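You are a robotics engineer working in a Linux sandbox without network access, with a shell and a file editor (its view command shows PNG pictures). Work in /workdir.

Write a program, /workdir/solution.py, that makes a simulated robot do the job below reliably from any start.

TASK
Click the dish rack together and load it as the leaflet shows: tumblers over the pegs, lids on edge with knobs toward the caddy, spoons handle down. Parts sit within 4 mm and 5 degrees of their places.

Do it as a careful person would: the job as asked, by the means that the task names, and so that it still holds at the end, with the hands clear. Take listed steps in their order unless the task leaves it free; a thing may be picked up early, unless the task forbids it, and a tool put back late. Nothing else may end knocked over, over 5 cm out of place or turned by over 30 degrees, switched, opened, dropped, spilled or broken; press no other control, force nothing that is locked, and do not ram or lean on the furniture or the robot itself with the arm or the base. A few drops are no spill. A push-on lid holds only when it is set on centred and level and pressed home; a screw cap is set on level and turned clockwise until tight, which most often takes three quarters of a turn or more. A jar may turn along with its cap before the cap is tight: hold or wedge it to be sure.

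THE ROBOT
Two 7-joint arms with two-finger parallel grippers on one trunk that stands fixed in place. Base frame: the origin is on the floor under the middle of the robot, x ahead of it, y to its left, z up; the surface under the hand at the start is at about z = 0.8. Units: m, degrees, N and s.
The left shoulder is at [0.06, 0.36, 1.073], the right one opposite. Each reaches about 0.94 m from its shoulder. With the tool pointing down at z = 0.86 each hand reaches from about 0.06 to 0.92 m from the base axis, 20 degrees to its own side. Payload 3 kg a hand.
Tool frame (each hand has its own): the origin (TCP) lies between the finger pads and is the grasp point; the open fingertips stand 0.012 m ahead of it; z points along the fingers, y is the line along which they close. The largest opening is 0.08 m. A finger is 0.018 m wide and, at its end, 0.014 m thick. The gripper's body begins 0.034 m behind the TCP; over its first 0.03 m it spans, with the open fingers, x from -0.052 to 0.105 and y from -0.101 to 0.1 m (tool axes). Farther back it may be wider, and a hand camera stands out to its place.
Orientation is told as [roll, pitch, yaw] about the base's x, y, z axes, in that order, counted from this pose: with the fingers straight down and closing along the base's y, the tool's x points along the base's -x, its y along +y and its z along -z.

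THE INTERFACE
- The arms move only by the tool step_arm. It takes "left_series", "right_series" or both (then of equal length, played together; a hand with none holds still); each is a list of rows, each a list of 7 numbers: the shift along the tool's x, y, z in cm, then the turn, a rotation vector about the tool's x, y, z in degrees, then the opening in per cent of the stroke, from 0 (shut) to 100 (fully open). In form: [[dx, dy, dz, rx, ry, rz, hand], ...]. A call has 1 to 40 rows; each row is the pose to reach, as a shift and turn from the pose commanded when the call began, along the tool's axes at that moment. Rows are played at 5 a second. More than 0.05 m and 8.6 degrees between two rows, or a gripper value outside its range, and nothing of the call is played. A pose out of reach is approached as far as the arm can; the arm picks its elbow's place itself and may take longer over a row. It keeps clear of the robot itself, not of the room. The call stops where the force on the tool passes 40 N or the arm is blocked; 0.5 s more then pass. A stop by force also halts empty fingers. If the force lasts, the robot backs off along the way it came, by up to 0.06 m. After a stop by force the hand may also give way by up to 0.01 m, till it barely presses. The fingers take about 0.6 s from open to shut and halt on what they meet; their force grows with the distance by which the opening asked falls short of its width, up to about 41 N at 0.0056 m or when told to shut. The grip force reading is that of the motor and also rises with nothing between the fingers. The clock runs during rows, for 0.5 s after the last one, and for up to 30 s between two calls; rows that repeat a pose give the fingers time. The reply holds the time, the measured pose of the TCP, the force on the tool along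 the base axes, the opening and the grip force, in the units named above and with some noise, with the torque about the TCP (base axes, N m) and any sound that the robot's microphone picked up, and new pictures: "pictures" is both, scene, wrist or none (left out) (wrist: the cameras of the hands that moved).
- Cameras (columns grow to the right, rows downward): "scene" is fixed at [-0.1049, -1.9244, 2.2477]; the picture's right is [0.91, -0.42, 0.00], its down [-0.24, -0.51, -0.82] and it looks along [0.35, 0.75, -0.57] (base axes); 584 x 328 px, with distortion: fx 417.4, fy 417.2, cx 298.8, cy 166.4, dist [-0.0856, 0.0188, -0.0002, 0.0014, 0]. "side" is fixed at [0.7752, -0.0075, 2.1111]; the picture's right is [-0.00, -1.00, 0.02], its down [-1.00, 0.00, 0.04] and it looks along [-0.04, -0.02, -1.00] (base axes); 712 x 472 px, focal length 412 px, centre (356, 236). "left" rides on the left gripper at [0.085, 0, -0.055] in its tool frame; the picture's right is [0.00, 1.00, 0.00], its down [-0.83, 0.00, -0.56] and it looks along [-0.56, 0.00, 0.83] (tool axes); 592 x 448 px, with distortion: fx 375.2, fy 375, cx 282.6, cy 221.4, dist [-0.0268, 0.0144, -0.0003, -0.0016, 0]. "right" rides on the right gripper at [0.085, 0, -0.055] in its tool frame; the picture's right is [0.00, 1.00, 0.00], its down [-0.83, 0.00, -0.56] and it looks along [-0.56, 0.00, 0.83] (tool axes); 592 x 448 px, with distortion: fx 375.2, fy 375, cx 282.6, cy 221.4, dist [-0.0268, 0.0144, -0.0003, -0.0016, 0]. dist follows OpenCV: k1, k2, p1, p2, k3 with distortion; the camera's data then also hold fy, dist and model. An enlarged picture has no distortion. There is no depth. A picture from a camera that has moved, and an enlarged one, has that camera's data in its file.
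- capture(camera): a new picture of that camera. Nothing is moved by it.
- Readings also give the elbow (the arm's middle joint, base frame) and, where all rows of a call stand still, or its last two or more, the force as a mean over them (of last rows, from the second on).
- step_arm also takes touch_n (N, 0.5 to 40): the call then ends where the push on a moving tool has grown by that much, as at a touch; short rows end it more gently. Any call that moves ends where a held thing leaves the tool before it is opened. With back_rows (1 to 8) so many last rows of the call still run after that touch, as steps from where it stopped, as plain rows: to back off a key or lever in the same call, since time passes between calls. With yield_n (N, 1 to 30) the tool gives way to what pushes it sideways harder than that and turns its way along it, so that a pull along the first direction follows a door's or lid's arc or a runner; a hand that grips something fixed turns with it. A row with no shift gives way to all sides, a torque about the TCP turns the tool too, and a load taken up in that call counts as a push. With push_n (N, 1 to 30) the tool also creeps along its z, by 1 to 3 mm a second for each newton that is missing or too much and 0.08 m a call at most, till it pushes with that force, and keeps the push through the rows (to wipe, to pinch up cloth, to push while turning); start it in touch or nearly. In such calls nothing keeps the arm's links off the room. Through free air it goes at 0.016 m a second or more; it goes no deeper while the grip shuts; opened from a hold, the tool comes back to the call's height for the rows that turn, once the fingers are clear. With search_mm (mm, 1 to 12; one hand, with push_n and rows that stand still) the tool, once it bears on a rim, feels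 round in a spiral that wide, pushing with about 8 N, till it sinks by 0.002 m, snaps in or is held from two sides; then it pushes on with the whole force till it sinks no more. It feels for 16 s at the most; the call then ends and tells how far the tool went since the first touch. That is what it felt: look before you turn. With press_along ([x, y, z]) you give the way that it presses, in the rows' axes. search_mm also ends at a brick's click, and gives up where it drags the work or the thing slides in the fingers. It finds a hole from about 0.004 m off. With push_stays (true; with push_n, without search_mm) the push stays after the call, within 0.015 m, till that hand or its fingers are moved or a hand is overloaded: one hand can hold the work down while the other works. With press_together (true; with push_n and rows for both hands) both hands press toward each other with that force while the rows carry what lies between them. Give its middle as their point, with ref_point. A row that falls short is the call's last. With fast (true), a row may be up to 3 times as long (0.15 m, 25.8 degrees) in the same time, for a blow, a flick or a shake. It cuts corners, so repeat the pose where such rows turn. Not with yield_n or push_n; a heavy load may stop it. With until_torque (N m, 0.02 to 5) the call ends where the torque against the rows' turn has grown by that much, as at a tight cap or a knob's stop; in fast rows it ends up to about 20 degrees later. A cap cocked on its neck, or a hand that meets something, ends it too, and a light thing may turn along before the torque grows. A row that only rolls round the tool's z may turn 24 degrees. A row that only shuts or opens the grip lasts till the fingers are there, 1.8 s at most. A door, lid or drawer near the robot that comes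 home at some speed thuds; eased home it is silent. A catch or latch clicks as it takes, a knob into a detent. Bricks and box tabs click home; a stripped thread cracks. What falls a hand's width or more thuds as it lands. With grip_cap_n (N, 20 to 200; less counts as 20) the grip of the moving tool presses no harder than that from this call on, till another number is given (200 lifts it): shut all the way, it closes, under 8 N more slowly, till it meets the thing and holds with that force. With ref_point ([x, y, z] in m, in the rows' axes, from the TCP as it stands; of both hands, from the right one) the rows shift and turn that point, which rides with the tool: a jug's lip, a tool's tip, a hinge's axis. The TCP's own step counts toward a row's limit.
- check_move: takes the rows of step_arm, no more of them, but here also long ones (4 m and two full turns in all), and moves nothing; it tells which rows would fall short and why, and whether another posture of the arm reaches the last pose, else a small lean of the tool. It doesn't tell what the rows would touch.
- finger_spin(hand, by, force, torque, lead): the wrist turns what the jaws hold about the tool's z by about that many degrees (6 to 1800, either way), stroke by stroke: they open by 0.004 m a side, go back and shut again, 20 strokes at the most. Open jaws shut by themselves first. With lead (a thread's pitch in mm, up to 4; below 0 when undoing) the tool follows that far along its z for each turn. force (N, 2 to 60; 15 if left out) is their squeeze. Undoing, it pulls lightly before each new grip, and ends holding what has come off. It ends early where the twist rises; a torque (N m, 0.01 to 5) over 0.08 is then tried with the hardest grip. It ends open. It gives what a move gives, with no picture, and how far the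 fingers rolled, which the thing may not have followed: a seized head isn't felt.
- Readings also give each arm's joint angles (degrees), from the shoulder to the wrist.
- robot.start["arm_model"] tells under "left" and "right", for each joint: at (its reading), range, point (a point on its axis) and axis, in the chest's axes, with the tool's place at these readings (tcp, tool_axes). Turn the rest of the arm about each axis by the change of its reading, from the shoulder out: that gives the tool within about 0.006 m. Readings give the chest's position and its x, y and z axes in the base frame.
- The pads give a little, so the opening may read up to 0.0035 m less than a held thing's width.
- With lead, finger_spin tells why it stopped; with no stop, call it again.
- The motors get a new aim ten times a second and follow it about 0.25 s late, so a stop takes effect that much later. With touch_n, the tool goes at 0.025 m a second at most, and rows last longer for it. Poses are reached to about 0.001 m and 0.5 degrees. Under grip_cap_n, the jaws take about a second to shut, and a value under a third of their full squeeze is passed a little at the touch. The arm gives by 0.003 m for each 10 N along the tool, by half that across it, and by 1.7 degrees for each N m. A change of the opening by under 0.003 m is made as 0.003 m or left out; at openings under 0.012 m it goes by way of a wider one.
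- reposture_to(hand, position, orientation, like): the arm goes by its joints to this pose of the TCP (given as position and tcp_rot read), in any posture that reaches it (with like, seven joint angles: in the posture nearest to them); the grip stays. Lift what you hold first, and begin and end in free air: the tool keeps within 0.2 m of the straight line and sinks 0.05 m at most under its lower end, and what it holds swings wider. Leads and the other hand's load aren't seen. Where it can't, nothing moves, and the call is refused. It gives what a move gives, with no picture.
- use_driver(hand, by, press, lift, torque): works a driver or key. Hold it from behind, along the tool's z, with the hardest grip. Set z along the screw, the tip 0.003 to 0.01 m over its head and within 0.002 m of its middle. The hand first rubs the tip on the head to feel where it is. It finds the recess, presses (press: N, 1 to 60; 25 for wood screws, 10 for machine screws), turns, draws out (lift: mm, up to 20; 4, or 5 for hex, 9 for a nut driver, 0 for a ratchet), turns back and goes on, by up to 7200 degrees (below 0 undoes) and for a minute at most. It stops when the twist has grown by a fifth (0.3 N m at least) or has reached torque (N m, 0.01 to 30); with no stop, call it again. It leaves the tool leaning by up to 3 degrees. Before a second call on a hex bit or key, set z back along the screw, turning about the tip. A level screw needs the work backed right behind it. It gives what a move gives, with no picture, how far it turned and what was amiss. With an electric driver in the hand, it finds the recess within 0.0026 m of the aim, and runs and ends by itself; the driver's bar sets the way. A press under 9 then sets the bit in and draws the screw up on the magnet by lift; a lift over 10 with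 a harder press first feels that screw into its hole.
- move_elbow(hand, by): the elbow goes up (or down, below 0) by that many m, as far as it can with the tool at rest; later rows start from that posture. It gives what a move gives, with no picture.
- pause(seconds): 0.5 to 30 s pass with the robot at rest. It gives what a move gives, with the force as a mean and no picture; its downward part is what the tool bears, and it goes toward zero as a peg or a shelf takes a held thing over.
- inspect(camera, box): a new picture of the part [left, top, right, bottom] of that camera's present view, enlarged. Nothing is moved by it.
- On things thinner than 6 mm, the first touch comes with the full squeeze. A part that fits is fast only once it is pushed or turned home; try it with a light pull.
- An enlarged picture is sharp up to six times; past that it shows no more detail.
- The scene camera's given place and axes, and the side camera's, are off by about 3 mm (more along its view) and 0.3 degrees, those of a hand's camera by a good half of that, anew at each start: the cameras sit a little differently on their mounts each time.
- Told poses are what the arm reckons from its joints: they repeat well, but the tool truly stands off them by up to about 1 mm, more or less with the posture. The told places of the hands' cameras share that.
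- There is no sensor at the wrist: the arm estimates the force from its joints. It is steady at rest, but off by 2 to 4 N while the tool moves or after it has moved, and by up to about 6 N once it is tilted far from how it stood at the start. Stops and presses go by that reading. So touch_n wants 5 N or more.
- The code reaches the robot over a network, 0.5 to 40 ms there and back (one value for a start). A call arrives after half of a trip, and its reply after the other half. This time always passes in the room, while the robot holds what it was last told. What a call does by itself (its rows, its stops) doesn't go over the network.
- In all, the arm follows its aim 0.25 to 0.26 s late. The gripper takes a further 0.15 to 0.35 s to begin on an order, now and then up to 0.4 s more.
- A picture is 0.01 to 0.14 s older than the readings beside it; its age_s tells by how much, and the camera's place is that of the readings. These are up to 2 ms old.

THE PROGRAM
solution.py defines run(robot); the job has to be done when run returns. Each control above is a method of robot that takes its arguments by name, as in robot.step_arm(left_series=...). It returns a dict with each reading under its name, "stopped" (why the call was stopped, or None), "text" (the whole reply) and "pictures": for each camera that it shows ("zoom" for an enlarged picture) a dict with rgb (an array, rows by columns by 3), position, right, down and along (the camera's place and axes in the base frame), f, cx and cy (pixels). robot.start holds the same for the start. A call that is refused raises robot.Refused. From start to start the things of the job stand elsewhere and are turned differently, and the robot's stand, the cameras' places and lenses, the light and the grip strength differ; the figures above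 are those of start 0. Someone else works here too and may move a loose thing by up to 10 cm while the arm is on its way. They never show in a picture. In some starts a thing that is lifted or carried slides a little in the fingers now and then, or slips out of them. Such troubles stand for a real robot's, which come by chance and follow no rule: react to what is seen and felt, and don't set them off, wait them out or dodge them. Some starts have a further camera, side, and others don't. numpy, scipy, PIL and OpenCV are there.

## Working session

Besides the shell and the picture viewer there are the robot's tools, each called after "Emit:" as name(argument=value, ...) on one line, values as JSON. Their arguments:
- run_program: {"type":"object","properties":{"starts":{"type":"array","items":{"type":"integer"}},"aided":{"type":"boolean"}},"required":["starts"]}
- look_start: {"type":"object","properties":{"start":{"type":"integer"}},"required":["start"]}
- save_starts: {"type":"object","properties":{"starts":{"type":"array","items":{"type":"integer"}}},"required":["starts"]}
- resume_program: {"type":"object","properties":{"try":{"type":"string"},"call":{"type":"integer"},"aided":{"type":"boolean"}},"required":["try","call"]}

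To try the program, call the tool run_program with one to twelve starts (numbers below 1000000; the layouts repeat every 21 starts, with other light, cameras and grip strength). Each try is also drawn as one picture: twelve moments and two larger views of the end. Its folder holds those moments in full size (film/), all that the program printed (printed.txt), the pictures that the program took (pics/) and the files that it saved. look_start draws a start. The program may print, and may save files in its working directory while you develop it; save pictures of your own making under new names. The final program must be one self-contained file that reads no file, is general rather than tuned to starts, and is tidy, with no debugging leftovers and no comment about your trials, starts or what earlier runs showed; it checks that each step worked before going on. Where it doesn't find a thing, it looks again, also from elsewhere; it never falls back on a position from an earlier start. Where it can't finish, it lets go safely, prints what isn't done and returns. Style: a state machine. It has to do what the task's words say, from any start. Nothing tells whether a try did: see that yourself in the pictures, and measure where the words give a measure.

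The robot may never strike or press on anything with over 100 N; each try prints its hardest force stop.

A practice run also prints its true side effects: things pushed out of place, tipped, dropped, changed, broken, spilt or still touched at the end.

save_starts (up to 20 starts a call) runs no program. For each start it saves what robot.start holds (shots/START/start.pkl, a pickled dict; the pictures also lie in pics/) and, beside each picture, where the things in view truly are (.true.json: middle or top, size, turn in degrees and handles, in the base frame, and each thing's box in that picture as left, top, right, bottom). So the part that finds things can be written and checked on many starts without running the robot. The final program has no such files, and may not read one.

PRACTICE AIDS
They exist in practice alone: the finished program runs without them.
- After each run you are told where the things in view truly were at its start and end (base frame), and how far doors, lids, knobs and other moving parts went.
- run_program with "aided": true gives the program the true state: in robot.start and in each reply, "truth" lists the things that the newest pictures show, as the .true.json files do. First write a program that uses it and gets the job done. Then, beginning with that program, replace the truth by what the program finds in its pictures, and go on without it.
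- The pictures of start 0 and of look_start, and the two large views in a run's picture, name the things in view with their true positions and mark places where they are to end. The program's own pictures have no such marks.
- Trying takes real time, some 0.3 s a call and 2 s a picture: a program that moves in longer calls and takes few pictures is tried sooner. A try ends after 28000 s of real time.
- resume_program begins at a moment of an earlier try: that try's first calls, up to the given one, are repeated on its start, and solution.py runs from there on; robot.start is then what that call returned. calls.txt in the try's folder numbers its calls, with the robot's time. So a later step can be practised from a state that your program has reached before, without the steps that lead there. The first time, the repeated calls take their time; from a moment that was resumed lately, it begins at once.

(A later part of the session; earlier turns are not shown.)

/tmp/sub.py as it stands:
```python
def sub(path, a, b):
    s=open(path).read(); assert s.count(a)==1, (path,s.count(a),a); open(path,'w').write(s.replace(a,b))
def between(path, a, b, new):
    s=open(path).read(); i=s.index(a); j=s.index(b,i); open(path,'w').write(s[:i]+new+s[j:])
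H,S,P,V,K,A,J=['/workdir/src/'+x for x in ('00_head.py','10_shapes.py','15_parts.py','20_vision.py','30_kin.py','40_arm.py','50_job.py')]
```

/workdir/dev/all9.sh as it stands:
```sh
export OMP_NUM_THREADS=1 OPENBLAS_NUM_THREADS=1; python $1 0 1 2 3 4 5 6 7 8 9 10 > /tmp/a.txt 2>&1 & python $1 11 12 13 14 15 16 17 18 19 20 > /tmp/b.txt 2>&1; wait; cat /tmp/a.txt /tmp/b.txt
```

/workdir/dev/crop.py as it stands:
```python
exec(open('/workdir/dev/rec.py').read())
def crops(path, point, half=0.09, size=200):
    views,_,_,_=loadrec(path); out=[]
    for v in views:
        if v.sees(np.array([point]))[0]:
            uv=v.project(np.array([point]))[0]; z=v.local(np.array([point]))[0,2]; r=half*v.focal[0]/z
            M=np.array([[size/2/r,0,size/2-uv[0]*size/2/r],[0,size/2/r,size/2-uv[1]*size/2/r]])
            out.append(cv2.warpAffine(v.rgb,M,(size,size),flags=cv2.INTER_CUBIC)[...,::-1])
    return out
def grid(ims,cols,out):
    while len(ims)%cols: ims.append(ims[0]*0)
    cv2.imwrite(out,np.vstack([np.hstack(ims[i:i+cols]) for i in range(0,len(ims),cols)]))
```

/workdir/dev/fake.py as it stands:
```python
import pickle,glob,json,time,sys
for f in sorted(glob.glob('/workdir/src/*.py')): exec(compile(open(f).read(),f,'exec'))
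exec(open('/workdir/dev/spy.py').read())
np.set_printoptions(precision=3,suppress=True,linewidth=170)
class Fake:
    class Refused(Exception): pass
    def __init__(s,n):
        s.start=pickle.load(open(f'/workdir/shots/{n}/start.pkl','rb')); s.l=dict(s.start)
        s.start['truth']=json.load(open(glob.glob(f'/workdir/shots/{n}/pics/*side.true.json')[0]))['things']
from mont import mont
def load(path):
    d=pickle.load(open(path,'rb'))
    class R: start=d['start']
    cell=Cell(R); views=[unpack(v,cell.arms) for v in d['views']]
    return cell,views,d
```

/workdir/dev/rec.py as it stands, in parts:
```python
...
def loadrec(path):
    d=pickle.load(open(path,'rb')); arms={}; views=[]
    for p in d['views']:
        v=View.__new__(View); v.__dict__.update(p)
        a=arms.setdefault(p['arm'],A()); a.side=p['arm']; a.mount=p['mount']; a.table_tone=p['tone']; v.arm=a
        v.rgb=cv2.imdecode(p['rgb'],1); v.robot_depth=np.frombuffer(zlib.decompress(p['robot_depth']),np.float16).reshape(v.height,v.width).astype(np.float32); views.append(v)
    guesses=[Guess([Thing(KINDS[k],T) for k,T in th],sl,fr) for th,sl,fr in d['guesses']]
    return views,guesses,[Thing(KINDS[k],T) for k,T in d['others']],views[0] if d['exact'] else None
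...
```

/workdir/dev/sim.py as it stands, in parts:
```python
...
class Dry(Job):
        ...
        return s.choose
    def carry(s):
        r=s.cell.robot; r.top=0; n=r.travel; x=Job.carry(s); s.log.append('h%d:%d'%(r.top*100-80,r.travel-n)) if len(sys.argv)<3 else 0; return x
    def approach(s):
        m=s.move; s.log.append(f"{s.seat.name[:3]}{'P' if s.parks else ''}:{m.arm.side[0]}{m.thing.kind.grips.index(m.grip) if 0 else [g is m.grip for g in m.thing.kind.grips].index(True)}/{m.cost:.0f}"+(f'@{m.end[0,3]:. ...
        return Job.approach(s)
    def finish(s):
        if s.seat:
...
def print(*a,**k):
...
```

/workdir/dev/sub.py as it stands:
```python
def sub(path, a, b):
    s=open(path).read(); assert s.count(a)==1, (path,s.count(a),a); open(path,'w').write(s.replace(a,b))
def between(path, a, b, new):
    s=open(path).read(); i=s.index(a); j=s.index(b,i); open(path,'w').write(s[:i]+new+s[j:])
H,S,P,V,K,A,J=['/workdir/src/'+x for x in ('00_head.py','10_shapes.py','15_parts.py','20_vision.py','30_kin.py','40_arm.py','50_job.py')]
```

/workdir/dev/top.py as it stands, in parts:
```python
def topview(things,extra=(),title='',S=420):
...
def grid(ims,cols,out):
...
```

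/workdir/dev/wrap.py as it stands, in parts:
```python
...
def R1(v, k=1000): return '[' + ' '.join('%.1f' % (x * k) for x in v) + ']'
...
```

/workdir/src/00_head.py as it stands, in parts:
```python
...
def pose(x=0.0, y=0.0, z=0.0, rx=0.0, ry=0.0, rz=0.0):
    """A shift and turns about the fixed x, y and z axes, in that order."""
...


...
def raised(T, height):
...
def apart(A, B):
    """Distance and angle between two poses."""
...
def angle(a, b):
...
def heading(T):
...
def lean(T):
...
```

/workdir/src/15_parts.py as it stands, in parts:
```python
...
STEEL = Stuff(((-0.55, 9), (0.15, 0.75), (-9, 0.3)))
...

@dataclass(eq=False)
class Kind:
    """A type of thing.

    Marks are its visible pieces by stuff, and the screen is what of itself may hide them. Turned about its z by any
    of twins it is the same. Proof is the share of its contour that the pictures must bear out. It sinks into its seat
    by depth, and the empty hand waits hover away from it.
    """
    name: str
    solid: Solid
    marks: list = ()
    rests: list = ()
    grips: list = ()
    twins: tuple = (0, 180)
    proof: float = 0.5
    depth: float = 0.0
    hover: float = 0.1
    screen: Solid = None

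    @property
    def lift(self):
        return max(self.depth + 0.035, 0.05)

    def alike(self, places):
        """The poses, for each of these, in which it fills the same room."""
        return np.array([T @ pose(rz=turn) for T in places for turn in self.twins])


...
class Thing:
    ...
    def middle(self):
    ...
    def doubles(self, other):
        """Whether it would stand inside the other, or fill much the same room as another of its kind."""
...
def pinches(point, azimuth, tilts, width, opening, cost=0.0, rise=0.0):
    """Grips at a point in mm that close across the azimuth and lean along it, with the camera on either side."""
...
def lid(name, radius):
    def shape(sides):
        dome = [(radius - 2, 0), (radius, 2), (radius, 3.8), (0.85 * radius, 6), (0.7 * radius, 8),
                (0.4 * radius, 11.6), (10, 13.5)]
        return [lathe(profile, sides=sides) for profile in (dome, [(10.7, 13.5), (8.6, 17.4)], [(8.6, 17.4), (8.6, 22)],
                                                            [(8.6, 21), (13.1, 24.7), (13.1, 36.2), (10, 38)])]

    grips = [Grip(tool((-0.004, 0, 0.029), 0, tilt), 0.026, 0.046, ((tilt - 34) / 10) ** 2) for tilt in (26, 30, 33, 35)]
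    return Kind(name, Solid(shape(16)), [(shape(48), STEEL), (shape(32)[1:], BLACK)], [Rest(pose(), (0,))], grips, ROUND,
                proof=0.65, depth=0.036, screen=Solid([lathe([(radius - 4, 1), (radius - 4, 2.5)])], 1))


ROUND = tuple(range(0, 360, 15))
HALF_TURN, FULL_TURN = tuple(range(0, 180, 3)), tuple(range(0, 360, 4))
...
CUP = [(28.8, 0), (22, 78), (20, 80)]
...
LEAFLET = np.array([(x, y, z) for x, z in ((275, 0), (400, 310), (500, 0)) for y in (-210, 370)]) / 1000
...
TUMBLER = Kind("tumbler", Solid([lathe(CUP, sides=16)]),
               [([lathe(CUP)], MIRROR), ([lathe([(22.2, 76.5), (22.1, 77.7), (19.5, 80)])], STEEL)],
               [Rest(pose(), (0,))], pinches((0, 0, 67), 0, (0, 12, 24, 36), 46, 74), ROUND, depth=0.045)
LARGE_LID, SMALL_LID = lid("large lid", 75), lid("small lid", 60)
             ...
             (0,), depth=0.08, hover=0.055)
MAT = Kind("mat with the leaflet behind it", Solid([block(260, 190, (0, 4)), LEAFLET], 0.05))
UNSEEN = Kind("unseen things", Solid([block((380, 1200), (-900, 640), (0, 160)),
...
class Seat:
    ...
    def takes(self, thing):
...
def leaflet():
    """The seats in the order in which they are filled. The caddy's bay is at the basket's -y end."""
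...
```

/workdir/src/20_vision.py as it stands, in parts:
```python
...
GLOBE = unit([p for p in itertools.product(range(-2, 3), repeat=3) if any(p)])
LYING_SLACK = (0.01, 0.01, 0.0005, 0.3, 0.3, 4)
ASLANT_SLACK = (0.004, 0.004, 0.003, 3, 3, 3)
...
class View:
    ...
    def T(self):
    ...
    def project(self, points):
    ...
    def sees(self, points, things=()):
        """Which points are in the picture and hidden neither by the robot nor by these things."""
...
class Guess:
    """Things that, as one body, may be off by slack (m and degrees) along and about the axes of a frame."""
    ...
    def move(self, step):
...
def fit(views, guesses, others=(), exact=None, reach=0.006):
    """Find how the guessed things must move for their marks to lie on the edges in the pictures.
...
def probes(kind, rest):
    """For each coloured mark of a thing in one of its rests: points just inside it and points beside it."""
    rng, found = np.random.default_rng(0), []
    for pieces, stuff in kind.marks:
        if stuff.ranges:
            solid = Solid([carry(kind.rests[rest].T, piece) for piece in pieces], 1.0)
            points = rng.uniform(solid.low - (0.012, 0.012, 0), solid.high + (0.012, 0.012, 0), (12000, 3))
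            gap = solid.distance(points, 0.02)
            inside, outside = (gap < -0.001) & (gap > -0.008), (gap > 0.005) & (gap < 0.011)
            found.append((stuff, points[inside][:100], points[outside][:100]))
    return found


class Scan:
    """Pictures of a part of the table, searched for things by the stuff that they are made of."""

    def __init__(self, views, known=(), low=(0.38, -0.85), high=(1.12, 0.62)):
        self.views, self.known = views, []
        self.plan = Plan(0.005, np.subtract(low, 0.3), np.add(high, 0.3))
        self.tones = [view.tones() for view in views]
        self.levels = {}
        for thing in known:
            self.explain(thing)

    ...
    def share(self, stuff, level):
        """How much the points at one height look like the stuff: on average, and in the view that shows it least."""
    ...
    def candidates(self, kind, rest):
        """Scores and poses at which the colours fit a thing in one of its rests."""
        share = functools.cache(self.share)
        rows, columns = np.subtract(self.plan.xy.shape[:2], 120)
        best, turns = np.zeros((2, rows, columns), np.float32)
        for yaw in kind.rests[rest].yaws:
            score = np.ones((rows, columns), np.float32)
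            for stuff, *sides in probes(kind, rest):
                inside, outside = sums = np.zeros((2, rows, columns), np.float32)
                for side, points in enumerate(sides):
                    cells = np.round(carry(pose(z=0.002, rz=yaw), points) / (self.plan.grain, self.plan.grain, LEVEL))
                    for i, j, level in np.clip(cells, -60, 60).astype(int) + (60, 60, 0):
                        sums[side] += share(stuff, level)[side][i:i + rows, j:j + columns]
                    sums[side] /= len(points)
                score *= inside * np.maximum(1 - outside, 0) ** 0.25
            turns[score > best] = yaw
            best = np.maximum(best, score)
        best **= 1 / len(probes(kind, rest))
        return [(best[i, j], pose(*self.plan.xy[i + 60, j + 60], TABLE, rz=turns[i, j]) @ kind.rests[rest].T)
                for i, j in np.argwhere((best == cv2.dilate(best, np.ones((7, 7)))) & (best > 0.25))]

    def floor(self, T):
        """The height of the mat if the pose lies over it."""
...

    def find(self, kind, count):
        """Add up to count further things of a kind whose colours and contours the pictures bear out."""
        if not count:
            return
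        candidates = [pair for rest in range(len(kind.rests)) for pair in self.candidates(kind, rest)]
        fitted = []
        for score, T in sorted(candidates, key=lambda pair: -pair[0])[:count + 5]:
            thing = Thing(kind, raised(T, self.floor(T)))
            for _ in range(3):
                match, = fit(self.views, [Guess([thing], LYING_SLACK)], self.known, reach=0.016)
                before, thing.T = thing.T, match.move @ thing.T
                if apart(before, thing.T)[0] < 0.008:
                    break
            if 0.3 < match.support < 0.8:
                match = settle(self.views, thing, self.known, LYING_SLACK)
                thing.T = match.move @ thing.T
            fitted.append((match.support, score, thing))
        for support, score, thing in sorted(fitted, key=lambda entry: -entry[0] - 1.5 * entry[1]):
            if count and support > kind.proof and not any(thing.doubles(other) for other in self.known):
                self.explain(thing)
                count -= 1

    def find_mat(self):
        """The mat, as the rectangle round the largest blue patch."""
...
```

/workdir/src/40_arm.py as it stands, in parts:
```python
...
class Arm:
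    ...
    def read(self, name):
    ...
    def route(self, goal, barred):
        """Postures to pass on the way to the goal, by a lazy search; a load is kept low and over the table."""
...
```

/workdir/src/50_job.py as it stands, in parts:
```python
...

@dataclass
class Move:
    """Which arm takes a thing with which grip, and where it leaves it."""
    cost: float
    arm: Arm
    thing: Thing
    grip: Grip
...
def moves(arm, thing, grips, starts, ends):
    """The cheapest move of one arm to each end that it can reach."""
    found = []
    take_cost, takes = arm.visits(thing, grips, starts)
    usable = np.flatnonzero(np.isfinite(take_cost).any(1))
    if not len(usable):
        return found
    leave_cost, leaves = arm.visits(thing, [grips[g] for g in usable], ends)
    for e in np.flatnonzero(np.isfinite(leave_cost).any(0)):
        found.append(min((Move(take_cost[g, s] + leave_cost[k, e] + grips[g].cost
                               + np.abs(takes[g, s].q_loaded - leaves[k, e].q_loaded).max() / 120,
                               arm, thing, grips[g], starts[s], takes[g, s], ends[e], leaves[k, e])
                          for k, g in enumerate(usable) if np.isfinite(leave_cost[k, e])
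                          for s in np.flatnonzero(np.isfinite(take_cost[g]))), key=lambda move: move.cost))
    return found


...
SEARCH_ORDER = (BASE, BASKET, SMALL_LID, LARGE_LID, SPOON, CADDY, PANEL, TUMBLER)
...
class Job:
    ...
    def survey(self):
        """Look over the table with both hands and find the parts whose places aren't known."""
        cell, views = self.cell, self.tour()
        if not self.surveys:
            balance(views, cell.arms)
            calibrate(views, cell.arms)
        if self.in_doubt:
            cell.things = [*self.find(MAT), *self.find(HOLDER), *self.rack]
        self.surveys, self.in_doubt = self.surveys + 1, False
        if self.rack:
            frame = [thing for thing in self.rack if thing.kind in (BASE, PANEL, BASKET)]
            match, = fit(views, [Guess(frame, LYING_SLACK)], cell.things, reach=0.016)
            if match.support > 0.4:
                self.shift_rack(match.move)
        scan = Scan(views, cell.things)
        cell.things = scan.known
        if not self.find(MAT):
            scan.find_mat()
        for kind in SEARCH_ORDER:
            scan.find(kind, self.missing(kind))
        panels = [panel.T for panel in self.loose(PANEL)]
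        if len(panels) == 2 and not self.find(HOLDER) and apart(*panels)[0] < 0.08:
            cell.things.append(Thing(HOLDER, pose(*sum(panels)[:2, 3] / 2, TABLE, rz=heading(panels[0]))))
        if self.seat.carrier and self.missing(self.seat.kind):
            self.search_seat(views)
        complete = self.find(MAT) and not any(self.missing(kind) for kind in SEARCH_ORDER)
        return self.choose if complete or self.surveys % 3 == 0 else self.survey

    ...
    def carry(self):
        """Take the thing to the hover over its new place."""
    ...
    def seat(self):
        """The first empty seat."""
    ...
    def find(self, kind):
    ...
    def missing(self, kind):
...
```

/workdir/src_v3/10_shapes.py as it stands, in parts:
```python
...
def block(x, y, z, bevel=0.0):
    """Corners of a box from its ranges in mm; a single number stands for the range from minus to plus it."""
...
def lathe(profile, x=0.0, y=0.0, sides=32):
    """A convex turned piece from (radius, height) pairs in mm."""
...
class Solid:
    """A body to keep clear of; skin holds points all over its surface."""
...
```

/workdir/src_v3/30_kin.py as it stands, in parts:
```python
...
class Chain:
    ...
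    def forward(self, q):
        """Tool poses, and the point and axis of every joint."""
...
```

View /workdir/v/c.png

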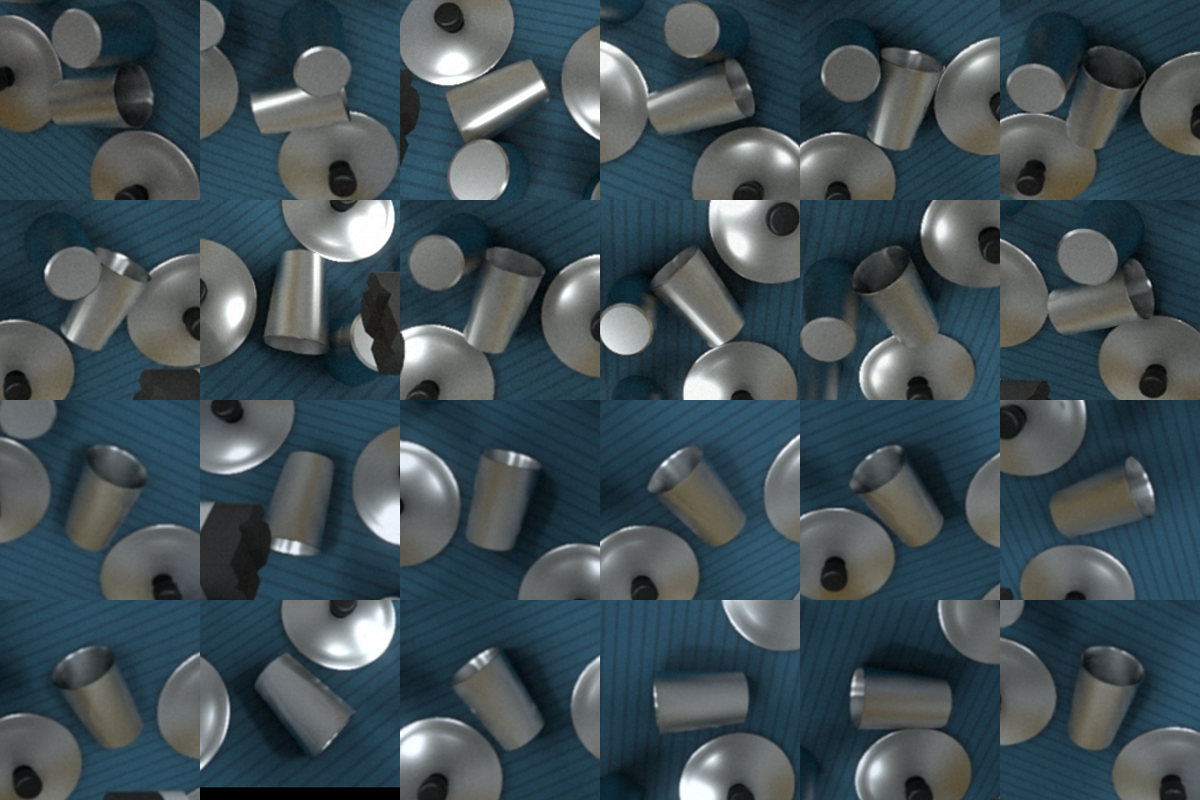

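```bash
cd /workdir && cp -r src src_v4 && python - <<'EOF'
exec(open('/workdir/dev/sub.py').read())
sub(P,'''@dataclass
class Rest:
    """A way to lie on the table: the pose over a point of it, and the turns under which to look for that."""
    T: np.ndarray
    yaws: tuple
''','''@dataclass(eq=False)
class Rest:
    """A way to lie on the table: the pose over a point of it, the turns to look for, and other marks if it has."""
    T: np.ndarray
    yaws: tuple
    marks: list = ()
''')
sub(P,'''    Marks are its visible pieces by stuff, and the screen is what of itself may hide them. Turned about its z by any
    of twins it is the same. Proof is the share of its contour that the pictures must bear out. It sinks into its seat
    by depth, and the empty hand waits hover away from it.
''','''    Marks are its visible pieces by stuff, and the screen is what of itself may hide them. It is set down in its rests
    and may land in its falls. Turned about its z by any of twins it is the same. Proof is the share of its contour
    that the pictures must bear out. It sinks into its seat by depth, and the empty hand waits hover away from it.
''')
sub(P,'''    screen: Solid = None

    @property
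    def lift''','''    screen: Solid = None
    falls: list = ()

    @property
    def lift''')
sub(P,'''               [Rest(pose(), (0,))], pinches((0, 0, 67), 0, (0, 12, 24, 36), 46, 74), ROUND, depth=0.045)''',
'''               [Rest(pose(), (0,))],
               pinches((0, 0, 67), 0, (0, 12, 24, 36), 46, 74) + pinches((0, 0, 64), 0, (50, 64), 47, 74, cost=2),
               ROUND, depth=0.045, screen=Solid([lathe([(27, 1), (20.5, 76)], sides=12)], 1),
               falls=[Rest(pose(-0.04, 0, 0.0287, ry=95), ROUND, [([lathe(CUP, sides=12)], STEEL)])])''')
sub(V,'''    for pieces, stuff in kind.marks:
        if stuff.ranges:
            solid = Solid([carry(kind.rests[rest].T, piece) for piece in pieces], 1.0)''','''    for pieces, stuff in rest.marks or kind.marks:
        if stuff.ranges:
            solid = Solid([carry(rest.T, piece) for piece in pieces], 1.0)''')
sub(V,"for yaw in kind.rests[rest].yaws:","for yaw in rest.yaws:")
sub(V,"rz=turns[i, j]) @ kind.rests[rest].T)","rz=turns[i, j]) @ rest.T)")
sub(V,'''    def find(self, kind, count):
        """Add up to count further things of a kind whose colours and contours the pictures bear out."""
        if not count:
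            return
        candidates = [pair for rest in range(len(kind.rests)) for pair in self.candidates(kind, rest)]
''','''    def find(self, kind, count, rests):
        """Add up to count further things of a kind whose colours and contours the pictures bear out."""
        if not count:
            return
        candidates = [pair for rest in rests for pair in self.candidates(kind, rest)]
''')
sub(J,"scan.find(kind, self.missing(kind))","scan.find(kind, self.missing(kind), [*kind.rests, *(kind.falls if self.troubles else ())])")
EOF
cat > dev/refind.py <<'EOF'
exec(open('/workdir/dev/crop.py').read())
def need(kind): return sum(s.kind is kind for s in leaflet())
def refind(path, verbose=(), drop=()):
    views,_,known,_=loadrec(path); known=[t for t in known if t.kind not in drop]; t=time.time(); scan=Scan(views,known)
    if not any(x.kind is MAT for x in known): scan.find_mat()
    n0=len(scan.known)
    for kind in SEARCH_ORDER:
        n=need(kind)-sum(x.kind is kind for x in scan.known)
        if kind in verbose:
            for r in [*kind.rests,*kind.falls]: print('  cand',kind.name,[(round(float(s),2),R1(carry(T,kind.solid.middle))) for s,T in sorted(scan.candidates(kind,r),key=lambda p:-p[0])[:n+3]])
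        scan.find(kind,n,[*kind.rests,*kind.falls])
    miss=[k.name for k in SEARCH_ORDER if need(k)>sum(x.kind is k for x in scan.known)]
    odd=[x for x in scan.known[n0:] if min(angle(x.T[2,:3],r.T[2,:3]) for r in x.kind.rests)>4]
    print(path[5:],'%.0fs'%(time.time()-t),'missing',miss,[(x.kind.name,R1(x.middle),R1(x.T[:3,2],1),round(fit(views,[Guess([x],LYING_SLACK)],scan.known)[0].support,2)) for x in odd])
    return views,scan
EOF
python - <<'EOF'
exec(open('/workdir/dev/refind.py').read())
for r in ('028_start5','028_start8'):
    for p in sorted(glob.glob(f'runs/{r}/rec/*survey.pkl'))[1:6]: refind(p,[TUMBLER] if '0137' in p or '0372' in p else ())
EOF
```

```text
  cand tumbler [(0.94, '[565.0 -540.0 840.0]'), (0.93, '[470.0 -545.0 840.0]'), (0.92, '[465.0 -440.0 840.0]'), (0.91, '[475.0 -650.0 840.0]'), (0.85, '[565.0 -645.0 840.0]'), (0.73, '[965.0 -275.0 840.0]'), (0.69, '[940.0 -335.0 840.0]'), (0.67, '[915.0 -595.0 840.0]'), (0.67, '[935.0 -430.0 840.0]')]
  cand tumbler [(0.71, '[980.0 -260.2 825.2]'), (0.71, '[619.9 -519.9 825.2]'), (0.67, '[809.9 -820.1 825.2]'), (0.66, '[985.0 -370.2 825.2]'), (0.62, '[839.9 -810.0 825.2]'), (0.6, '[985.0 -600.2 825.2]'), (0.6, '[695.2 600.0 825.2]'), (0.6, '[889.8 -815.0 825.2]'), (0.6, '[615.1 600.0 825.2]')]
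028_start5/rec/0137_survey.pkl 42s missing [] [('tumbler', '[623.3 -523.5 829.1]', '[0.7 -0.7 -0.1]', np.float64(0.63))]
028_start5/rec/0174_survey.pkl 4s missing ['tumbler'] []
028_start5/rec/0338_survey.pkl 4s missing [] [('tumbler', '[623.8 -523.1 828.8]', '[0.7 -0.7 -0.1]', np.float64(0.67))]
  cand tumbler [(0.73, '[965.0 -275.0 840.0]'), (0.7, '[935.0 -345.0 840.0]'), (0.68, '[935.0 -400.0 840.0]'), (0.68, '[915.0 -595.0 840.0]')]
  cand tumbler [(0.73, '[980.0 -260.2 825.2]'), (0.72, '[620.1 -520.1 825.2]'), (0.67, '[809.9 -820.1 825.2]'), (0.67, '[985.0 -365.2 825.2]')]
028_start5/rec/0372_survey.pkl 4s missing ['tumbler'] []
028_start5/rec/0409_survey.pkl 4s missing [] [('tumbler', '[624.0 -523.2 828.7]', '[0.7 -0.7 -0.1]', np.float64(0.62))]
028_start8/rec/0182_survey.pkl 28s missing ['tumbler'] []
028_start8/rec/0215_survey.pkl 4s missing [] [('tumbler', '[630.3 -478.1 829.9]', '[1.0 0.1 -0.1]', np.float64(0.84))]
028_start8/rec/0327_survey.pkl 3s missing ['tumbler'] []
028_start8/rec/0361_survey.pkl 4s missing ['tumbler'] []
028_start8/rec/0394_survey.pkl 3s missing [] [('tumbler', '[630.4 -478.2 829.8]', '[1.0 0.1 -0.1]', np.float64(0.81))]
```

```bash
cd /workdir && python - <<'EOF'
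exec(open('/workdir/dev/sub.py').read())
sub(P,'''               falls=[Rest(pose(-0.04, 0, 0.0287, ry=95), ROUND, [([lathe(CUP, sides=12)], STEEL)])])''',
'''               falls=[Rest(pose(-0.04 * way, 0, 0.0287, ry=95 * way), HALF_TURN[::3], [([lathe(CUP)], STEEL)])
                      for way in (-1, 1)])''')
sub(V,'''        candidates = [pair for rest in rests for pair in self.candidates(kind, rest)]
        fitted = []
        for score, T in sorted(candidates, key=lambda pair: -pair[0])[:count + 5]:
            thing = Thing(kind, raised(T, self.floor(T)))
''','''        candidates = [(score, Thing(kind, raised(T, self.floor(T))))
                      for rest in rests for score, T in self.candidates(kind, rest)]
        candidates = (pair for pair in sorted(candidates, key=lambda pair: -pair[0]) if self.free(pair[1]))
        fitted = []
        for score, thing in itertools.islice(candidates, count + 5 * len(rests)):
''')
sub(V,'''            if count and support > kind.proof and not any(thing.doubles(other) for other in self.known):''','''            if count and support > kind.proof and self.free(thing):''')
sub(V,'''    def find(self, kind, count, rests):''','''    def free(self, thing):
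        return not any(thing.doubles(other) for other in self.known)

    def find(self, kind, count, rests):''')
EOF
python - <<'EOF'
exec(open('/workdir/dev/refind.py').read())
for r in ('028_start5','028_start8'):
    for p in sorted(glob.glob(f'runs/{r}/rec/*survey.pkl'))[1:8]: refind(p)
EOF
```

```text
028_start5/rec/0137_survey.pkl 39s missing [] [('tumbler', '[623.4 -523.4 829.1]', '[0.7 -0.7 -0.1]', np.float64(0.63))]
028_start5/rec/0174_survey.pkl 6s missing [] [('tumbler', '[623.8 -523.4 828.9]', '[0.7 -0.7 -0.1]', np.float64(0.67))]
028_start5/rec/0338_survey.pkl 6s missing [] [('tumbler', '[623.8 -523.1 828.8]', '[0.7 -0.7 -0.1]', np.float64(0.68))]
028_start5/rec/0372_survey.pkl 6s missing [] [('tumbler', '[623.8 -523.2 829.2]', '[0.7 -0.7 -0.1]', np.float64(0.61))]
028_start5/rec/0409_survey.pkl 6s missing ['tumbler'] []
028_start5/rec/0443_survey.pkl 6s missing [] [('tumbler', '[623.7 -523.0 828.7]', '[0.7 -0.7 -0.1]', np.float64(0.67))]
028_start5/rec/0478_survey.pkl 6s missing [] [('tumbler', '[623.7 -523.1 829.1]', '[0.7 -0.7 -0.1]', np.float64(0.61))]
028_start8/rec/0182_survey.pkl 39s missing [] [('tumbler', '[972.5 -242.9 829.2]', '[-0.1 1.0 -0.1]', np.float64(0.64))]
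028_start8/rec/0215_survey.pkl 7s missing [] [('tumbler', '[630.3 -478.1 829.9]', '[1.0 0.1 -0.1]', np.float64(0.83))]
028_start8/rec/0327_survey.pkl 6s missing ['tumbler'] []
028_start8/rec/0361_survey.pkl 6s missing [] [('tumbler', '[972.9 -242.9 829.1]', '[-0.1 1.0 -0.1]', np.float64(0.66))]
028_start8/rec/0394_survey.pkl 6s missing [] [('tumbler', '[630.4 -478.2 829.8]', '[1.0 0.1 -0.1]', np.float64(0.81))]
028_start8/rec/0428_survey.pkl 6s missing [] [('tumbler', '[630.6 -477.9 829.7]', '[1.0 0.1 -0.1]', np.float64(0.76))]
028_start8/rec/0462_survey.pkl 6s missing [] [('tumbler', '[972.7 -242.7 829.2]', '[-0.1 1.0 -0.1]', np.float64(0.66))]
```

```bash
cd /workdir && python - <<'EOF'
exec(open('/workdir/dev/refind.py').read())
for p,pt in (('runs/028_start8/rec/0327_survey.pkl',(0.631,-0.478,0.829)),('runs/028_start5/rec/0409_survey.pkl',(0.623,-0.523,0.829))):
    views,_,known,_=loadrec(p); print([ (R1(t.T[:3,3]),heading(t.T)) for t in known if t.kind is MAT])
    scan=Scan(views,known)
    for r in TUMBLER.falls: print([(round(float(s),2),R1(carry(T,TUMBLER.solid.middle))) for s,T in sorted(scan.candidates(TUMBLER,r),key=lambda p:-p[0])[:12]])
    ims=[]
    for v,t in zip(views,scan.tones):
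        if v.sees(np.array([pt]))[0]:
            uv=v.project(np.array([pt]))[0].astype(int); x=t[uv[1]-10:uv[1]+11,uv[0]-10:uv[0]+11].reshape(-1,3)
            if len(x): print(np.percentile(x,[10,50,90],axis=0).T.round(2).tolist())
    ims=[np.clip(scan.share(STEEL,l)[0]*255,0,255).astype(np.uint8)[40:-40,40:-40][::-1,::-1] for l in (0,3,5)]
    cv2.imwrite('v/c%s.png'%p[14],np.vstack([cv2.resize(np.hstack(ims),None,fx=1.3,fy=1.3)]))
cv2.imwrite('v/c.png',np.vstack([cv2.imread('v/c8.png'),cv2.imread('v/c5.png')]))
EOF
```

```text
[('[678.8 -494.6 800.0]', -1.76239013671875)]
[(0.68, '[999.9 -234.9 825.2]'), (0.65, '[839.9 -829.9 825.2]'), (0.65, '[840.2 -810.0 825.2]'), (0.64, '[970.0 -294.8 825.2]'), (0.64, '[970.0 -574.8 825.2]'), (0.63, '[749.8 605.0 825.2]'), (0.62, '[1014.9 -604.9 825.2]'), (0.61, '[970.0 -374.9 825.2]'), (0.61, '[909.9 610.1 825.2]'), (0.61, '[629.8 -480.0 825.2]'), (0.61, '[959.8 610.0 825.2]'), (0.61, '[594.9 615.1 825.2]')]
[(0.66, '[995.1 -220.0 825.2]'), (0.65, '[889.8 -805.0 825.2]'), (0.64, '[835.1 -815.1 825.2]'), (0.63, '[624.9 -475.0 825.2]'), (0.63, '[970.0 -300.1 825.2]'), (0.62, '[980.0 -575.2 825.2]'), (0.62, '[970.0 -350.2 825.2]'), (0.62, '[975.0 -330.2 825.2]'), (0.59, '[745.1 605.0 825.2]'), (0.59, '[590.2 615.0 825.2]'), (0.58, '[1025.0 -585.2 825.2]'), (0.57, '[970.0 -450.2 825.2]')]
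[[-0.01, 0.19, 0.26], [0.11, 0.15, 0.18], [-0.06, -0.04, -0.03]]
[[0.09, 0.19, 0.24], [0.11, 0.23, 0.26], [-0.08, -0.07, -0.03]]
[[0.06, 0.14, 0.19], [0.1, 0.19, 0.26], [-0.08, -0.05, -0.02]]
[[0.15, 0.18, 0.23], [0.03, 0.13, 0.18], [-0.05, -0.04, -0.01]]
[[0.0, 0.02, 0.04], [-0.04, 0.05, 0.23], [-0.06, -0.01, 0.01]]
[[-0.05, 0.04, 0.06], [0.02, 0.04, 0.06], [-0.01, -0.01, -0.0]]
[('[684.9 -537.5 800.0]', 2.9356696605682373)]
[(0.75, '[624.9 -519.9 825.2]'), (0.65, '[919.8 610.0 825.2]'), (0.63, '[824.9 610.1 825.2]'), (0.62, '[764.9 610.0 825.2]'), (0.62, '[794.9 610.1 825.2]'), (0.6, '[985.0 -599.8 825.2]'), (0.6, '[985.0 -369.9 825.2]'), (0.6, '[985.0 -314.8 825.2]'), (0.57, '[980.0 -554.8 825.2]'), (0.57, '[659.9 615.1 825.2]'), (0.57, '[679.9 615.1 825.2]'), (0.55, '[935.1 -839.9 825.2]')]
[(0.73, '[620.1 -520.1 825.2]'), (0.63, '[895.2 605.0 825.2]'), (0.59, '[980.0 -365.2 825.2]'), (0.59, '[819.8 615.0 825.2]'), (0.59, '[840.1 610.0 825.2]'), (0.59, '[760.2 610.0 825.2]'), (0.59, '[780.2 610.0 825.2]'), (0.58, '[980.0 -290.2 825.2]'), (0.58, '[985.0 -330.1 825.2]'), (0.58, '[990.0 -600.2 825.2]'), (0.55, '[934.9 -835.1 825.2]'), (0.55, '[980.0 -535.2 825.2]')]
[[0.05, 0.14, 0.45], [0.21, 0.29, 0.33], [-0.11, -0.09, -0.06]]
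[[0.1, 0.21, 0.32], [0.09, 0.27, 0.3], [-0.1, -0.08, -0.03]]
[[0.12, 0.16, 0.36], [0.13, 0.24, 0.3], [-0.09, -0.07, -0.04]]
[[0.19, 0.21, 0.46], [0.19, 0.23, 0.3], [-0.09, -0.07, -0.05]]
[[-0.11, -0.08, -0.0], [0.09, 0.15, 0.21], [-0.07, -0.04, -0.02]]
[[0.03, 0.1, 0.26], [0.15, 0.28, 0.3], [-0.1, -0.09, -0.04]]
```

View /workdir/v/c.png

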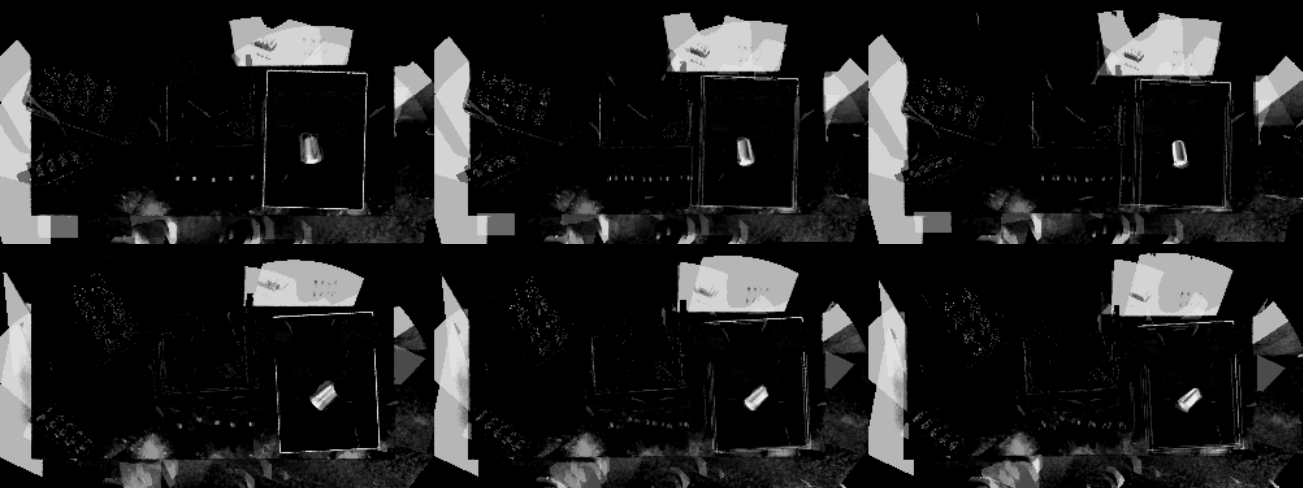

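```bash
cd /workdir && python - <<'EOF'
exec(open('/workdir/dev/sub.py').read())
sub(P,'''MAT = Kind("mat with the leaflet behind it", Solid([block(260, 190, (0, 4)), LEAFLET], 0.05))''','''MAT = Kind("mat with the leaflet behind it", Solid([block(260, 190, (0, 4)), LEAFLET], 0.05), [([LEAFLET], STEEL)])''')
sub(V,"low=(0.38, -0.85), high=(1.12, 0.62)","low=(0.38, -0.79), high=(1.12, 0.57)")
EOF
python - <<'EOF'
exec(open('/workdir/dev/refind.py').read())
for r in ('028_start5','028_start8'):
    for p in sorted(glob.glob(f'runs/{r}/rec/*survey.pkl'))[1:8]: refind(p)
EOF
ls dev sv | head -100
```

```text
028_start5/rec/0137_survey.pkl 50s missing [] [('tumbler', '[623.4 -523.4 829.1]', '[0.7 -0.7 -0.1]', np.float64(0.63))]
028_start5/rec/0174_survey.pkl 8s missing [] [('tumbler', '[623.8 -523.4 828.9]', '[0.7 -0.7 -0.1]', np.float64(0.67))]
028_start5/rec/0338_survey.pkl 7s missing [] [('tumbler', '[623.8 -523.1 828.8]', '[0.7 -0.7 -0.1]', np.float64(0.68))]
028_start5/rec/0372_survey.pkl 7s missing [] [('tumbler', '[623.8 -523.2 829.2]', '[0.7 -0.7 -0.1]', np.float64(0.61))]
028_start5/rec/0409_survey.pkl 8s missing ['tumbler'] []
028_start5/rec/0443_survey.pkl 7s missing [] [('tumbler', '[623.7 -523.0 828.7]', '[0.7 -0.7 -0.1]', np.float64(0.67))]
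028_start5/rec/0478_survey.pkl 7s missing [] [('tumbler', '[623.7 -523.1 829.1]', '[0.7 -0.7 -0.1]', np.float64(0.61))]
028_start8/rec/0182_survey.pkl 38s missing [] [('tumbler', '[630.5 -477.5 829.6]', '[1.0 0.1 -0.1]', np.float64(0.81))]
028_start8/rec/0215_survey.pkl 8s missing [] [('tumbler', '[630.3 -478.1 829.9]', '[1.0 0.1 -0.1]', np.float64(0.83))]
028_start8/rec/0327_survey.pkl 7s missing [] [('tumbler', '[630.5 -477.9 829.7]', '[1.0 0.1 -0.1]', np.float64(0.77))]
028_start8/rec/0361_survey.pkl 6s missing [] [('tumbler', '[630.5 -477.8 829.8]', '[1.0 0.1 -0.1]', np.float64(0.81))]
028_start8/rec/0394_survey.pkl 8s missing [] [('tumbler', '[630.4 -478.2 829.8]', '[1.0 0.1 -0.1]', np.float64(0.81))]
028_start8/rec/0428_survey.pkl 8s missing [] [('tumbler', '[630.6 -477.9 829.7]', '[1.0 0.1 -0.1]', np.float64(0.76))]
028_start8/rec/0462_survey.pkl 6s missing [] [('tumbler', '[630.5 -477.6 830.0]', '[1.0 0.1 -0.1]', np.float64(0.8))]
dev:
all9.sh
base_lib.py
crop.py
e1.py
e10.py
e11.py
e12.py
e13.py
e14.py
e2.py
e3.py
e4.py
e5.py
e6.py
e7.py
e8.py
e9.py
exp.py
fake.py
lids.py
rec.py
refind.py
shape.py
sim.py
spy.py
sub.py
sup.py
t1.py
t10.py
t11.py
t12.py
t13.py
t14.py
t15.py
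t16.py
t17.py
t18.py
t19.py
t2.py
t3.py
t4.py
t5.py
t6.py
t7.py
t8.py
t9.py
top.py
why.py
wrap.py
xlib.py

sv:
0.pkl
1.pkl
10.pkl
11.pkl
12.pkl
13.pkl
14.pkl
15.pkl
16.pkl
17.pkl
18.pkl
19.pkl
2.pkl
20.pkl
3.pkl
4.pkl
5.pkl
6.pkl
7.pkl
8.pkl
9.pkl
found0.pkl
found1.pkl
found10.pkl
found11.pkl
found12.pkl
found13.pkl
found14.pkl
found15.pkl
found16.pkl
found17.pkl
found18.pkl
found19.pkl
found2.pkl
found20.pkl
found3.pkl
found4.pkl
found5.pkl
found6.pkl
found7.pkl
found8.pkl
found9.pkl
```

```bash
cd /workdir && python - <<'EOF'
exec(open('/workdir/dev/refind.py').read())
_fit=fit
def fit(views,gs,*a,**k):
    out=_fit(views,gs,*a,**k); t=gs[0].things[0]; T=out[0].move@t.T
    if norm(t.middle[:2]-(0.623,-0.523))<0.05: print(R1(t.middle),'->',R1(carry(T,t.kind.solid.middle)),R1(T[:3,2],1),round(out[0].support,2))
    return out
refind('runs/028_start5/rec/0409_survey.pkl')
EOF
python - <<'EOF'
exec(open('/workdir/dev/sub.py').read())
sub(J,"+ np.abs(takes[g, s].q_loaded - leaves[k, e].q_loaded).max() / 120,","+ (np.abs(takes[g, s].q_loaded - leaves[k, e].q_loaded).max() / 100) ** 2,")
EOF
cat > dev/simbase.py <<'EOF'
src=open('dev/sim.py').read().replace("    def approach(s):\n","    def approach(s):\n        if s.seat.carrier: s.finish=lambda:None; return None\n        print('  ',np.round(s.move.take.q_loaded),np.round(s.move.leave.q_loaded))\n").replace("if len(sys.argv)<3 else 0","").replace("[:60]","[:200]")
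exec(src)
EOF
bash dev/all9.sh dev/simbase.py 2>&1 | grep -v "Not done"
```

```text
[624.9 -519.9 829.2] -> [625.9 -521.2 829.2] [0.6 -0.8 -0.1] 0.47
[625.9 -521.2 829.2] -> [626.3 -521.0 829.1] [0.5 -0.8 -0.1] 0.46
[625.9 -521.2 829.2] -> [626.4 -521.0 828.7] [0.5 -0.8 -0.1] 0.46
[620.1 -520.1 829.2] -> [619.6 -519.7 829.2] [-0.5 0.9 -0.1] 0.42
[619.6 -519.7 829.2] -> [619.6 -519.6 829.2] [-0.5 0.9 -0.1] 0.42
[619.6 -519.7 829.2] -> [619.7 -519.8 828.8] [-0.5 0.9 -0.0] 0.43
[605.0 -500.0 844.0] -> [615.1 -497.3 844.0] [-0.0 -0.0 1.0] 0.16
[615.1 -497.3 844.0] -> [617.7 -501.8 844.0] [-0.0 -0.0 1.0] 0.17
028_start5/rec/0409_survey.pkl 8s missing ['tumbler'] []
   [  20.   66.   -2.   46.   -7.   55. -147.] [ 38.  43.  -4.  83. -11.  63. -54.]
0 1s 16 4 bas:l2/7@0.76,-0.01,176 h16:2
   [  19.   54.   -3.   72.  -21.   28. -139.] [ 32.  44.   2.  81. -26.  76. -42.]
1 4s 18 6 bas:r9/4@0.76,-0.07,176 h37:4
   [ 31.  32.  -3. 103.   2.  45. -54.] [ 28.  32.  -3. 103.   2.  45. -66.]
2 1s 14 2 bas:r5/1@0.76,-0.08,180 h7:1
   [ 21.  35.  -1.  98.   1.  47. -87.] [ 26.  31.  -3. 105.   2.  44. -68.]
3 1s 14 2 bas:r5/1@0.76,-0.10,180 h7:1
   [ 20.  24.  -3. 117.   2.  39. -78.] [ 25.  30.  -3. 106.   2.  44. -68.]
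4 1s 14 2 bas:r5/1@0.76,-0.11,180 h7:1
   [   1.   53.   19.   73.  -22.   42. -166.] [ 28.  36.   1.  95. -17.  57. -54.]
5 4s 19 7 bas:r7/4@0.76,-0.06,-176 h25:5
   [  -5.   66.   24.   57.  -24.   32. -181.] [ 29.  40.   3.  88. -29.  71. -45.]
6 2s 17 5 bas:r9/6@0.76,-0.09,180 h17:3
   [  14.   55.    1.   71.  -21.   26. -146.] [ 29.  38.   1.  92. -31.  66. -51.]
7 1s 17 5 bas:r9/5@0.77,-0.09,-172 h17:3
   [ 28.  26.  -3. 113.   2.  41. -67.] [ 27.  31.  -3. 104.   2.  45. -67.]
8 1s 14 2 bas:r5/1@0.76,-0.09,180 h7:1
   [ 27.  39.  -2.  91.   2.  50. -60.] [ 27.  33.  -3. 101.   2.  46. -63.]
9 1s 15 3 bas:r5/2@0.77,-0.09,176 h7:1
   [  18.   48.   -1.   79.  -11.   41. -142.] [ 23.  36.   7.  95. -21.  58. -52.]
10 2s 17 5 bas:r7/3@0.76,-0.06,-176 h21:3
   [ 20.  32.  -2. 103.   1.  45. -80.] [ 26.  31.  -3. 105.   2.  44. -67.]
11 1s 14 2 bas:r5/1@0.76,-0.10,180 h7:1
   [ 31.  31.  -3. 105.   2.  44. -63.] [ 30.  34.  -2.  99.   2.  47. -64.]
12 2s 14 2 bas:r5/2@0.76,-0.05,180 h7:1
   [ 32.  36.  -2.  97.   2.  48. -67.] [ 31.  36.  -2.  97.   2.  48. -62.]
13 1s 15 3 bas:r5/3@0.76,-0.03,180 h7:1
   [ 19.  34.  -2.  99.   2.  47. -67.] [ 23.  30.  -2. 106.   2.  44. -70.]
14 1s 14 2 bas:r5/2@0.77,-0.13,180 h7:1
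   [ 19.  29.  -3. 108.   2.  43. -71.] [ 15.  29.   6. 109.  -4.  43. -67.]
15 1s 14 2 bas:r5/1@0.76,-0.14,180 h7:1
   [ 24.  29.  -2. 108.   2.  43. -72.] [ 26.  31.  -3. 105.   2.  44. -68.]
16 1s 14 2 bas:r5/1@0.76,-0.10,180 h7:1
   [ 29.  28.  -3. 110.   2.  42. -63.] [ 27.  31.  -3. 104.   2.  45. -67.]
17 1s 14 2 bas:r5/1@0.76,-0.09,180 h7:1
   [ 21.  35.  -2.  97.   1.  47. -77.] [ 26.  32.  -2. 103.   2.  45. -68.]
18 1s 14 2 bas:r5/2@0.77,-0.10,180 h7:1
   [ 22.  36.   1.  98.  19.  42. -79.] [ 21.  33.   1. 103.  20.  40. -83.]
19 1s 14 2 bas:r3/4@0.78,-0.08,180 h8:1
   [ 25.  34.  -2. 100.   2.  46. -64.] [ 27.  31.  -3. 104.   2.  45. -67.]
20 2s 14 2 bas:r5/1@0.76,-0.09,180 h7:1
```

```bash
cd /workdir && python - <<'EOF'
exec(open('/workdir/dev/sub.py').read())
sub(V,"LYING_SLACK = (0.01, 0.01, 0.0005, 0.3, 0.3, 4)","LYING_SLACK = (0.01, 0.01, 0.0005, 0.3, 0.3, 8)")
sub(V,"                if apart(before, thing.T)[0] < 0.008:","                if np.less(apart(before, thing.T), (0.008, 3)).all():")
EOF
cat dev/top.py | head -30; cat dev/t19.py | head -30; grep -l "found" dev/t*.py
```

```text
def topview(things,extra=(),title='',S=420):
    im=np.full((int(0.9*S),int(1.55*S),3),255,np.uint8)
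    px=lambda p:np.c_[(0.68-p[:,1])*S,(1.22-p[:,0])*S].astype(np.int32)
    for x in np.arange(0.4,1.21,0.1): cv2.polylines(im,[px(np.array([[x,0.68],[x,-0.9]]))],False,(225,225,225))
    for y in np.arange(-0.8,0.61,0.1): cv2.polylines(im,[px(np.array([[0.3,y],[1.3,y]]))],False,(225,225,225) if abs(y)>0.01 else (150,150,150))
    for col,ts in (((0,0,0),things),((0,0,255),extra)):
        for t in ts:
            for p in t.kind.solid.pieces: cv2.polylines(im,[cv2.convexHull(px(carry(t.T,p)))],True,col)
    cv2.putText(im,str(title),(5,20),0,0.6,(0,0,255),2)
    return im
def grid(ims,cols,out):
    while len(ims)%cols: ims.append(ims[0]*0)
    cv2.imwrite(out,np.vstack([np.hstack(ims[i:i+cols]) for i in range(0,len(ims),cols)]))
exec(open('dev/rec.py').read().split("if __name__")[0])
ims=[]
for sl,reach in (((0.002,0.002,0.001,2,2,2),0.006),((0.001,0.001,0.0007,1.5,1,1),0.004)):
  for n in (360,431,456,481):
    views,gs,others,exact=loadrec(glob.glob(f'runs/025*/rec/{n:04d}_*')[0]); th=gs[0].things[0]; R=0.075 if th.kind is LARGE_LID else 0.06; out=[]; best=(0,)
    for a in (3,5,1,7,-1,9,-4,-7):
        T=th.T@pose(y=-R,rx=a)@pose(y=R); m,b=fit(views,[Guess([Thing(th.kind,T)],sl,pose(*carry(T,(0,-R,0)))),gs[1]],others,exact,reach=reach); z=(m.move@T)[:3,2]
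        out.append('%.2f/%.1f'%(m.support,np.degrees(np.arccos(z[2])))); best=max(best,(m.support,a,m.move@T,b.move))
    print(n,out,R1((inv(best[3]@th.T)@best[2])[:3,3]))
    if reach<0.005 and n>400:
        for v in views:
            im=overlay(v,[(th.kind,best[2],others+[gs[1].things[0]]+Thing(th.kind,best[2]).screens)])[...,::-1]; u,w=(np.array([v.width,v.height])-v.project(th.middle))*2
            ims.append(cv2.getRectSubPix(np.ascontiguousarray(im),(660,400),(float(u),float(w))))
cv2.imwrite('v/a.png',np.vstack([np.hstack(ims[i:i+2]) for i in range(0,6,2)]))
dev/t14.py
dev/t9.py
```

```bash
cd /workdir && cat dev/t9.py | head -40; cat > dev/simroute.py <<'EOF'
src=open('dev/sim.py').read().replace("    def approach(s):\n","    def approach(s):\n        if s.seat.carrier: s.finish=lambda:None; return None\n").replace("if len(sys.argv)<3 else 0","").replace("[:60]","[:200]")
src=src.replace("def carry(s):\n","def carry(s):\n        a=s.move.arm; t=time.time(); qs=[a.q]+a.route(s.move.leave.q_loaded,[]); Ts=a.chain.forward(np.array(qs))[0]@a.held; print('  ','%.1fs'%(time.time()-t),[(int(T[2,3]*1000-800),int(lean(T))) for T in Ts]); IMS.append(topview([t for t in s.cell.things if t is not a.load],[Thing(Kind('x',Solid([block(110,180,1)])),T) for T in Ts],n))\n")
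exec(open('dev/top.py').read()); IMS=[]
exec(src); grid(IMS,2,'v/a.png')
EOF
python dev/simroute.py 0 1 5 6 7 10 | grep -v "Not done"
```

```text
exec(open('dev/fake.py').read())
KINDS=((BASE,1),(BASKET,1),(SMALL_LID,2),(LARGE_LID,2),(SPOON,5),(CADDY,1),(PANEL,2),(TUMBLER,6))
for s in map(int,sys.argv[1:]):
    cell,views,d=load(f'sv/{s}.pkl'); t=time.time(); balance(views,cell.arms); calibrate(views,cell.arms); scan=Scan(views); tr=[from_truth(x) for x in d['truth']]
    scan.find_mat(); out=[str(rpy6(scan.known[0].T)[0][:2].round())+"%.0f"%heading(scan.known[0].T)]; err=0
    for kind,n in KINDS:
        f=scan.find(kind,n)
        good=[(sc,sup) for sup,sc,th in scan.log if th in f]; bad=[(sc,sup) for sup,sc,th in scan.log if th not in f and not any(th.doubles(x) for x in scan.known)]
        for x in tr:
            if x.kind is kind: err=max(err,min([norm(x.middle-th.middle)+(kind is BASKET)*apart(x.T,th.T)[1]/1e3 for th in f],default=1))
        g=np.min(good,0)*100 if good else (0,0); b=max(bad,key=sum,default=(0,0))
        out.append(f'{kind.name[:3]}{"" if len(f)==n else "!!"} {g[0]:.0f}/{g[1]:.0f}>{b[0]*100:.0f}/{b[1]*100:.0f}')
    p=[t for t in scan.known if t.kind is PANEL]
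    print(s,'%.0fs e=%.1f p=%.0f'%(time.time()-t,err*1000,norm(p[0].middle-p[-1].middle)*1000),*out,flush=True)
    pickle.dump([(t.kind.name,t.T) for t in scan.known],open(f'sv/found{s}.pkl','wb'))
   0.4s [(50, 0), (136, 2), (49, 0)]Traceback (most recent call last):
  File "/workdir/dev/simroute.py", line 4, in <module>
    exec(src); grid(IMS,2,'v/a.png')
    ~~~~^^^^^
  File "<string>", line 48, in <module>
  File "/workdir/src/50_job.py", line 131, in run
    state = state()
  File "<string>", line 26, in carry
UnboundLocalError: cannot access local variable 'n' where it is not associated with a value
```

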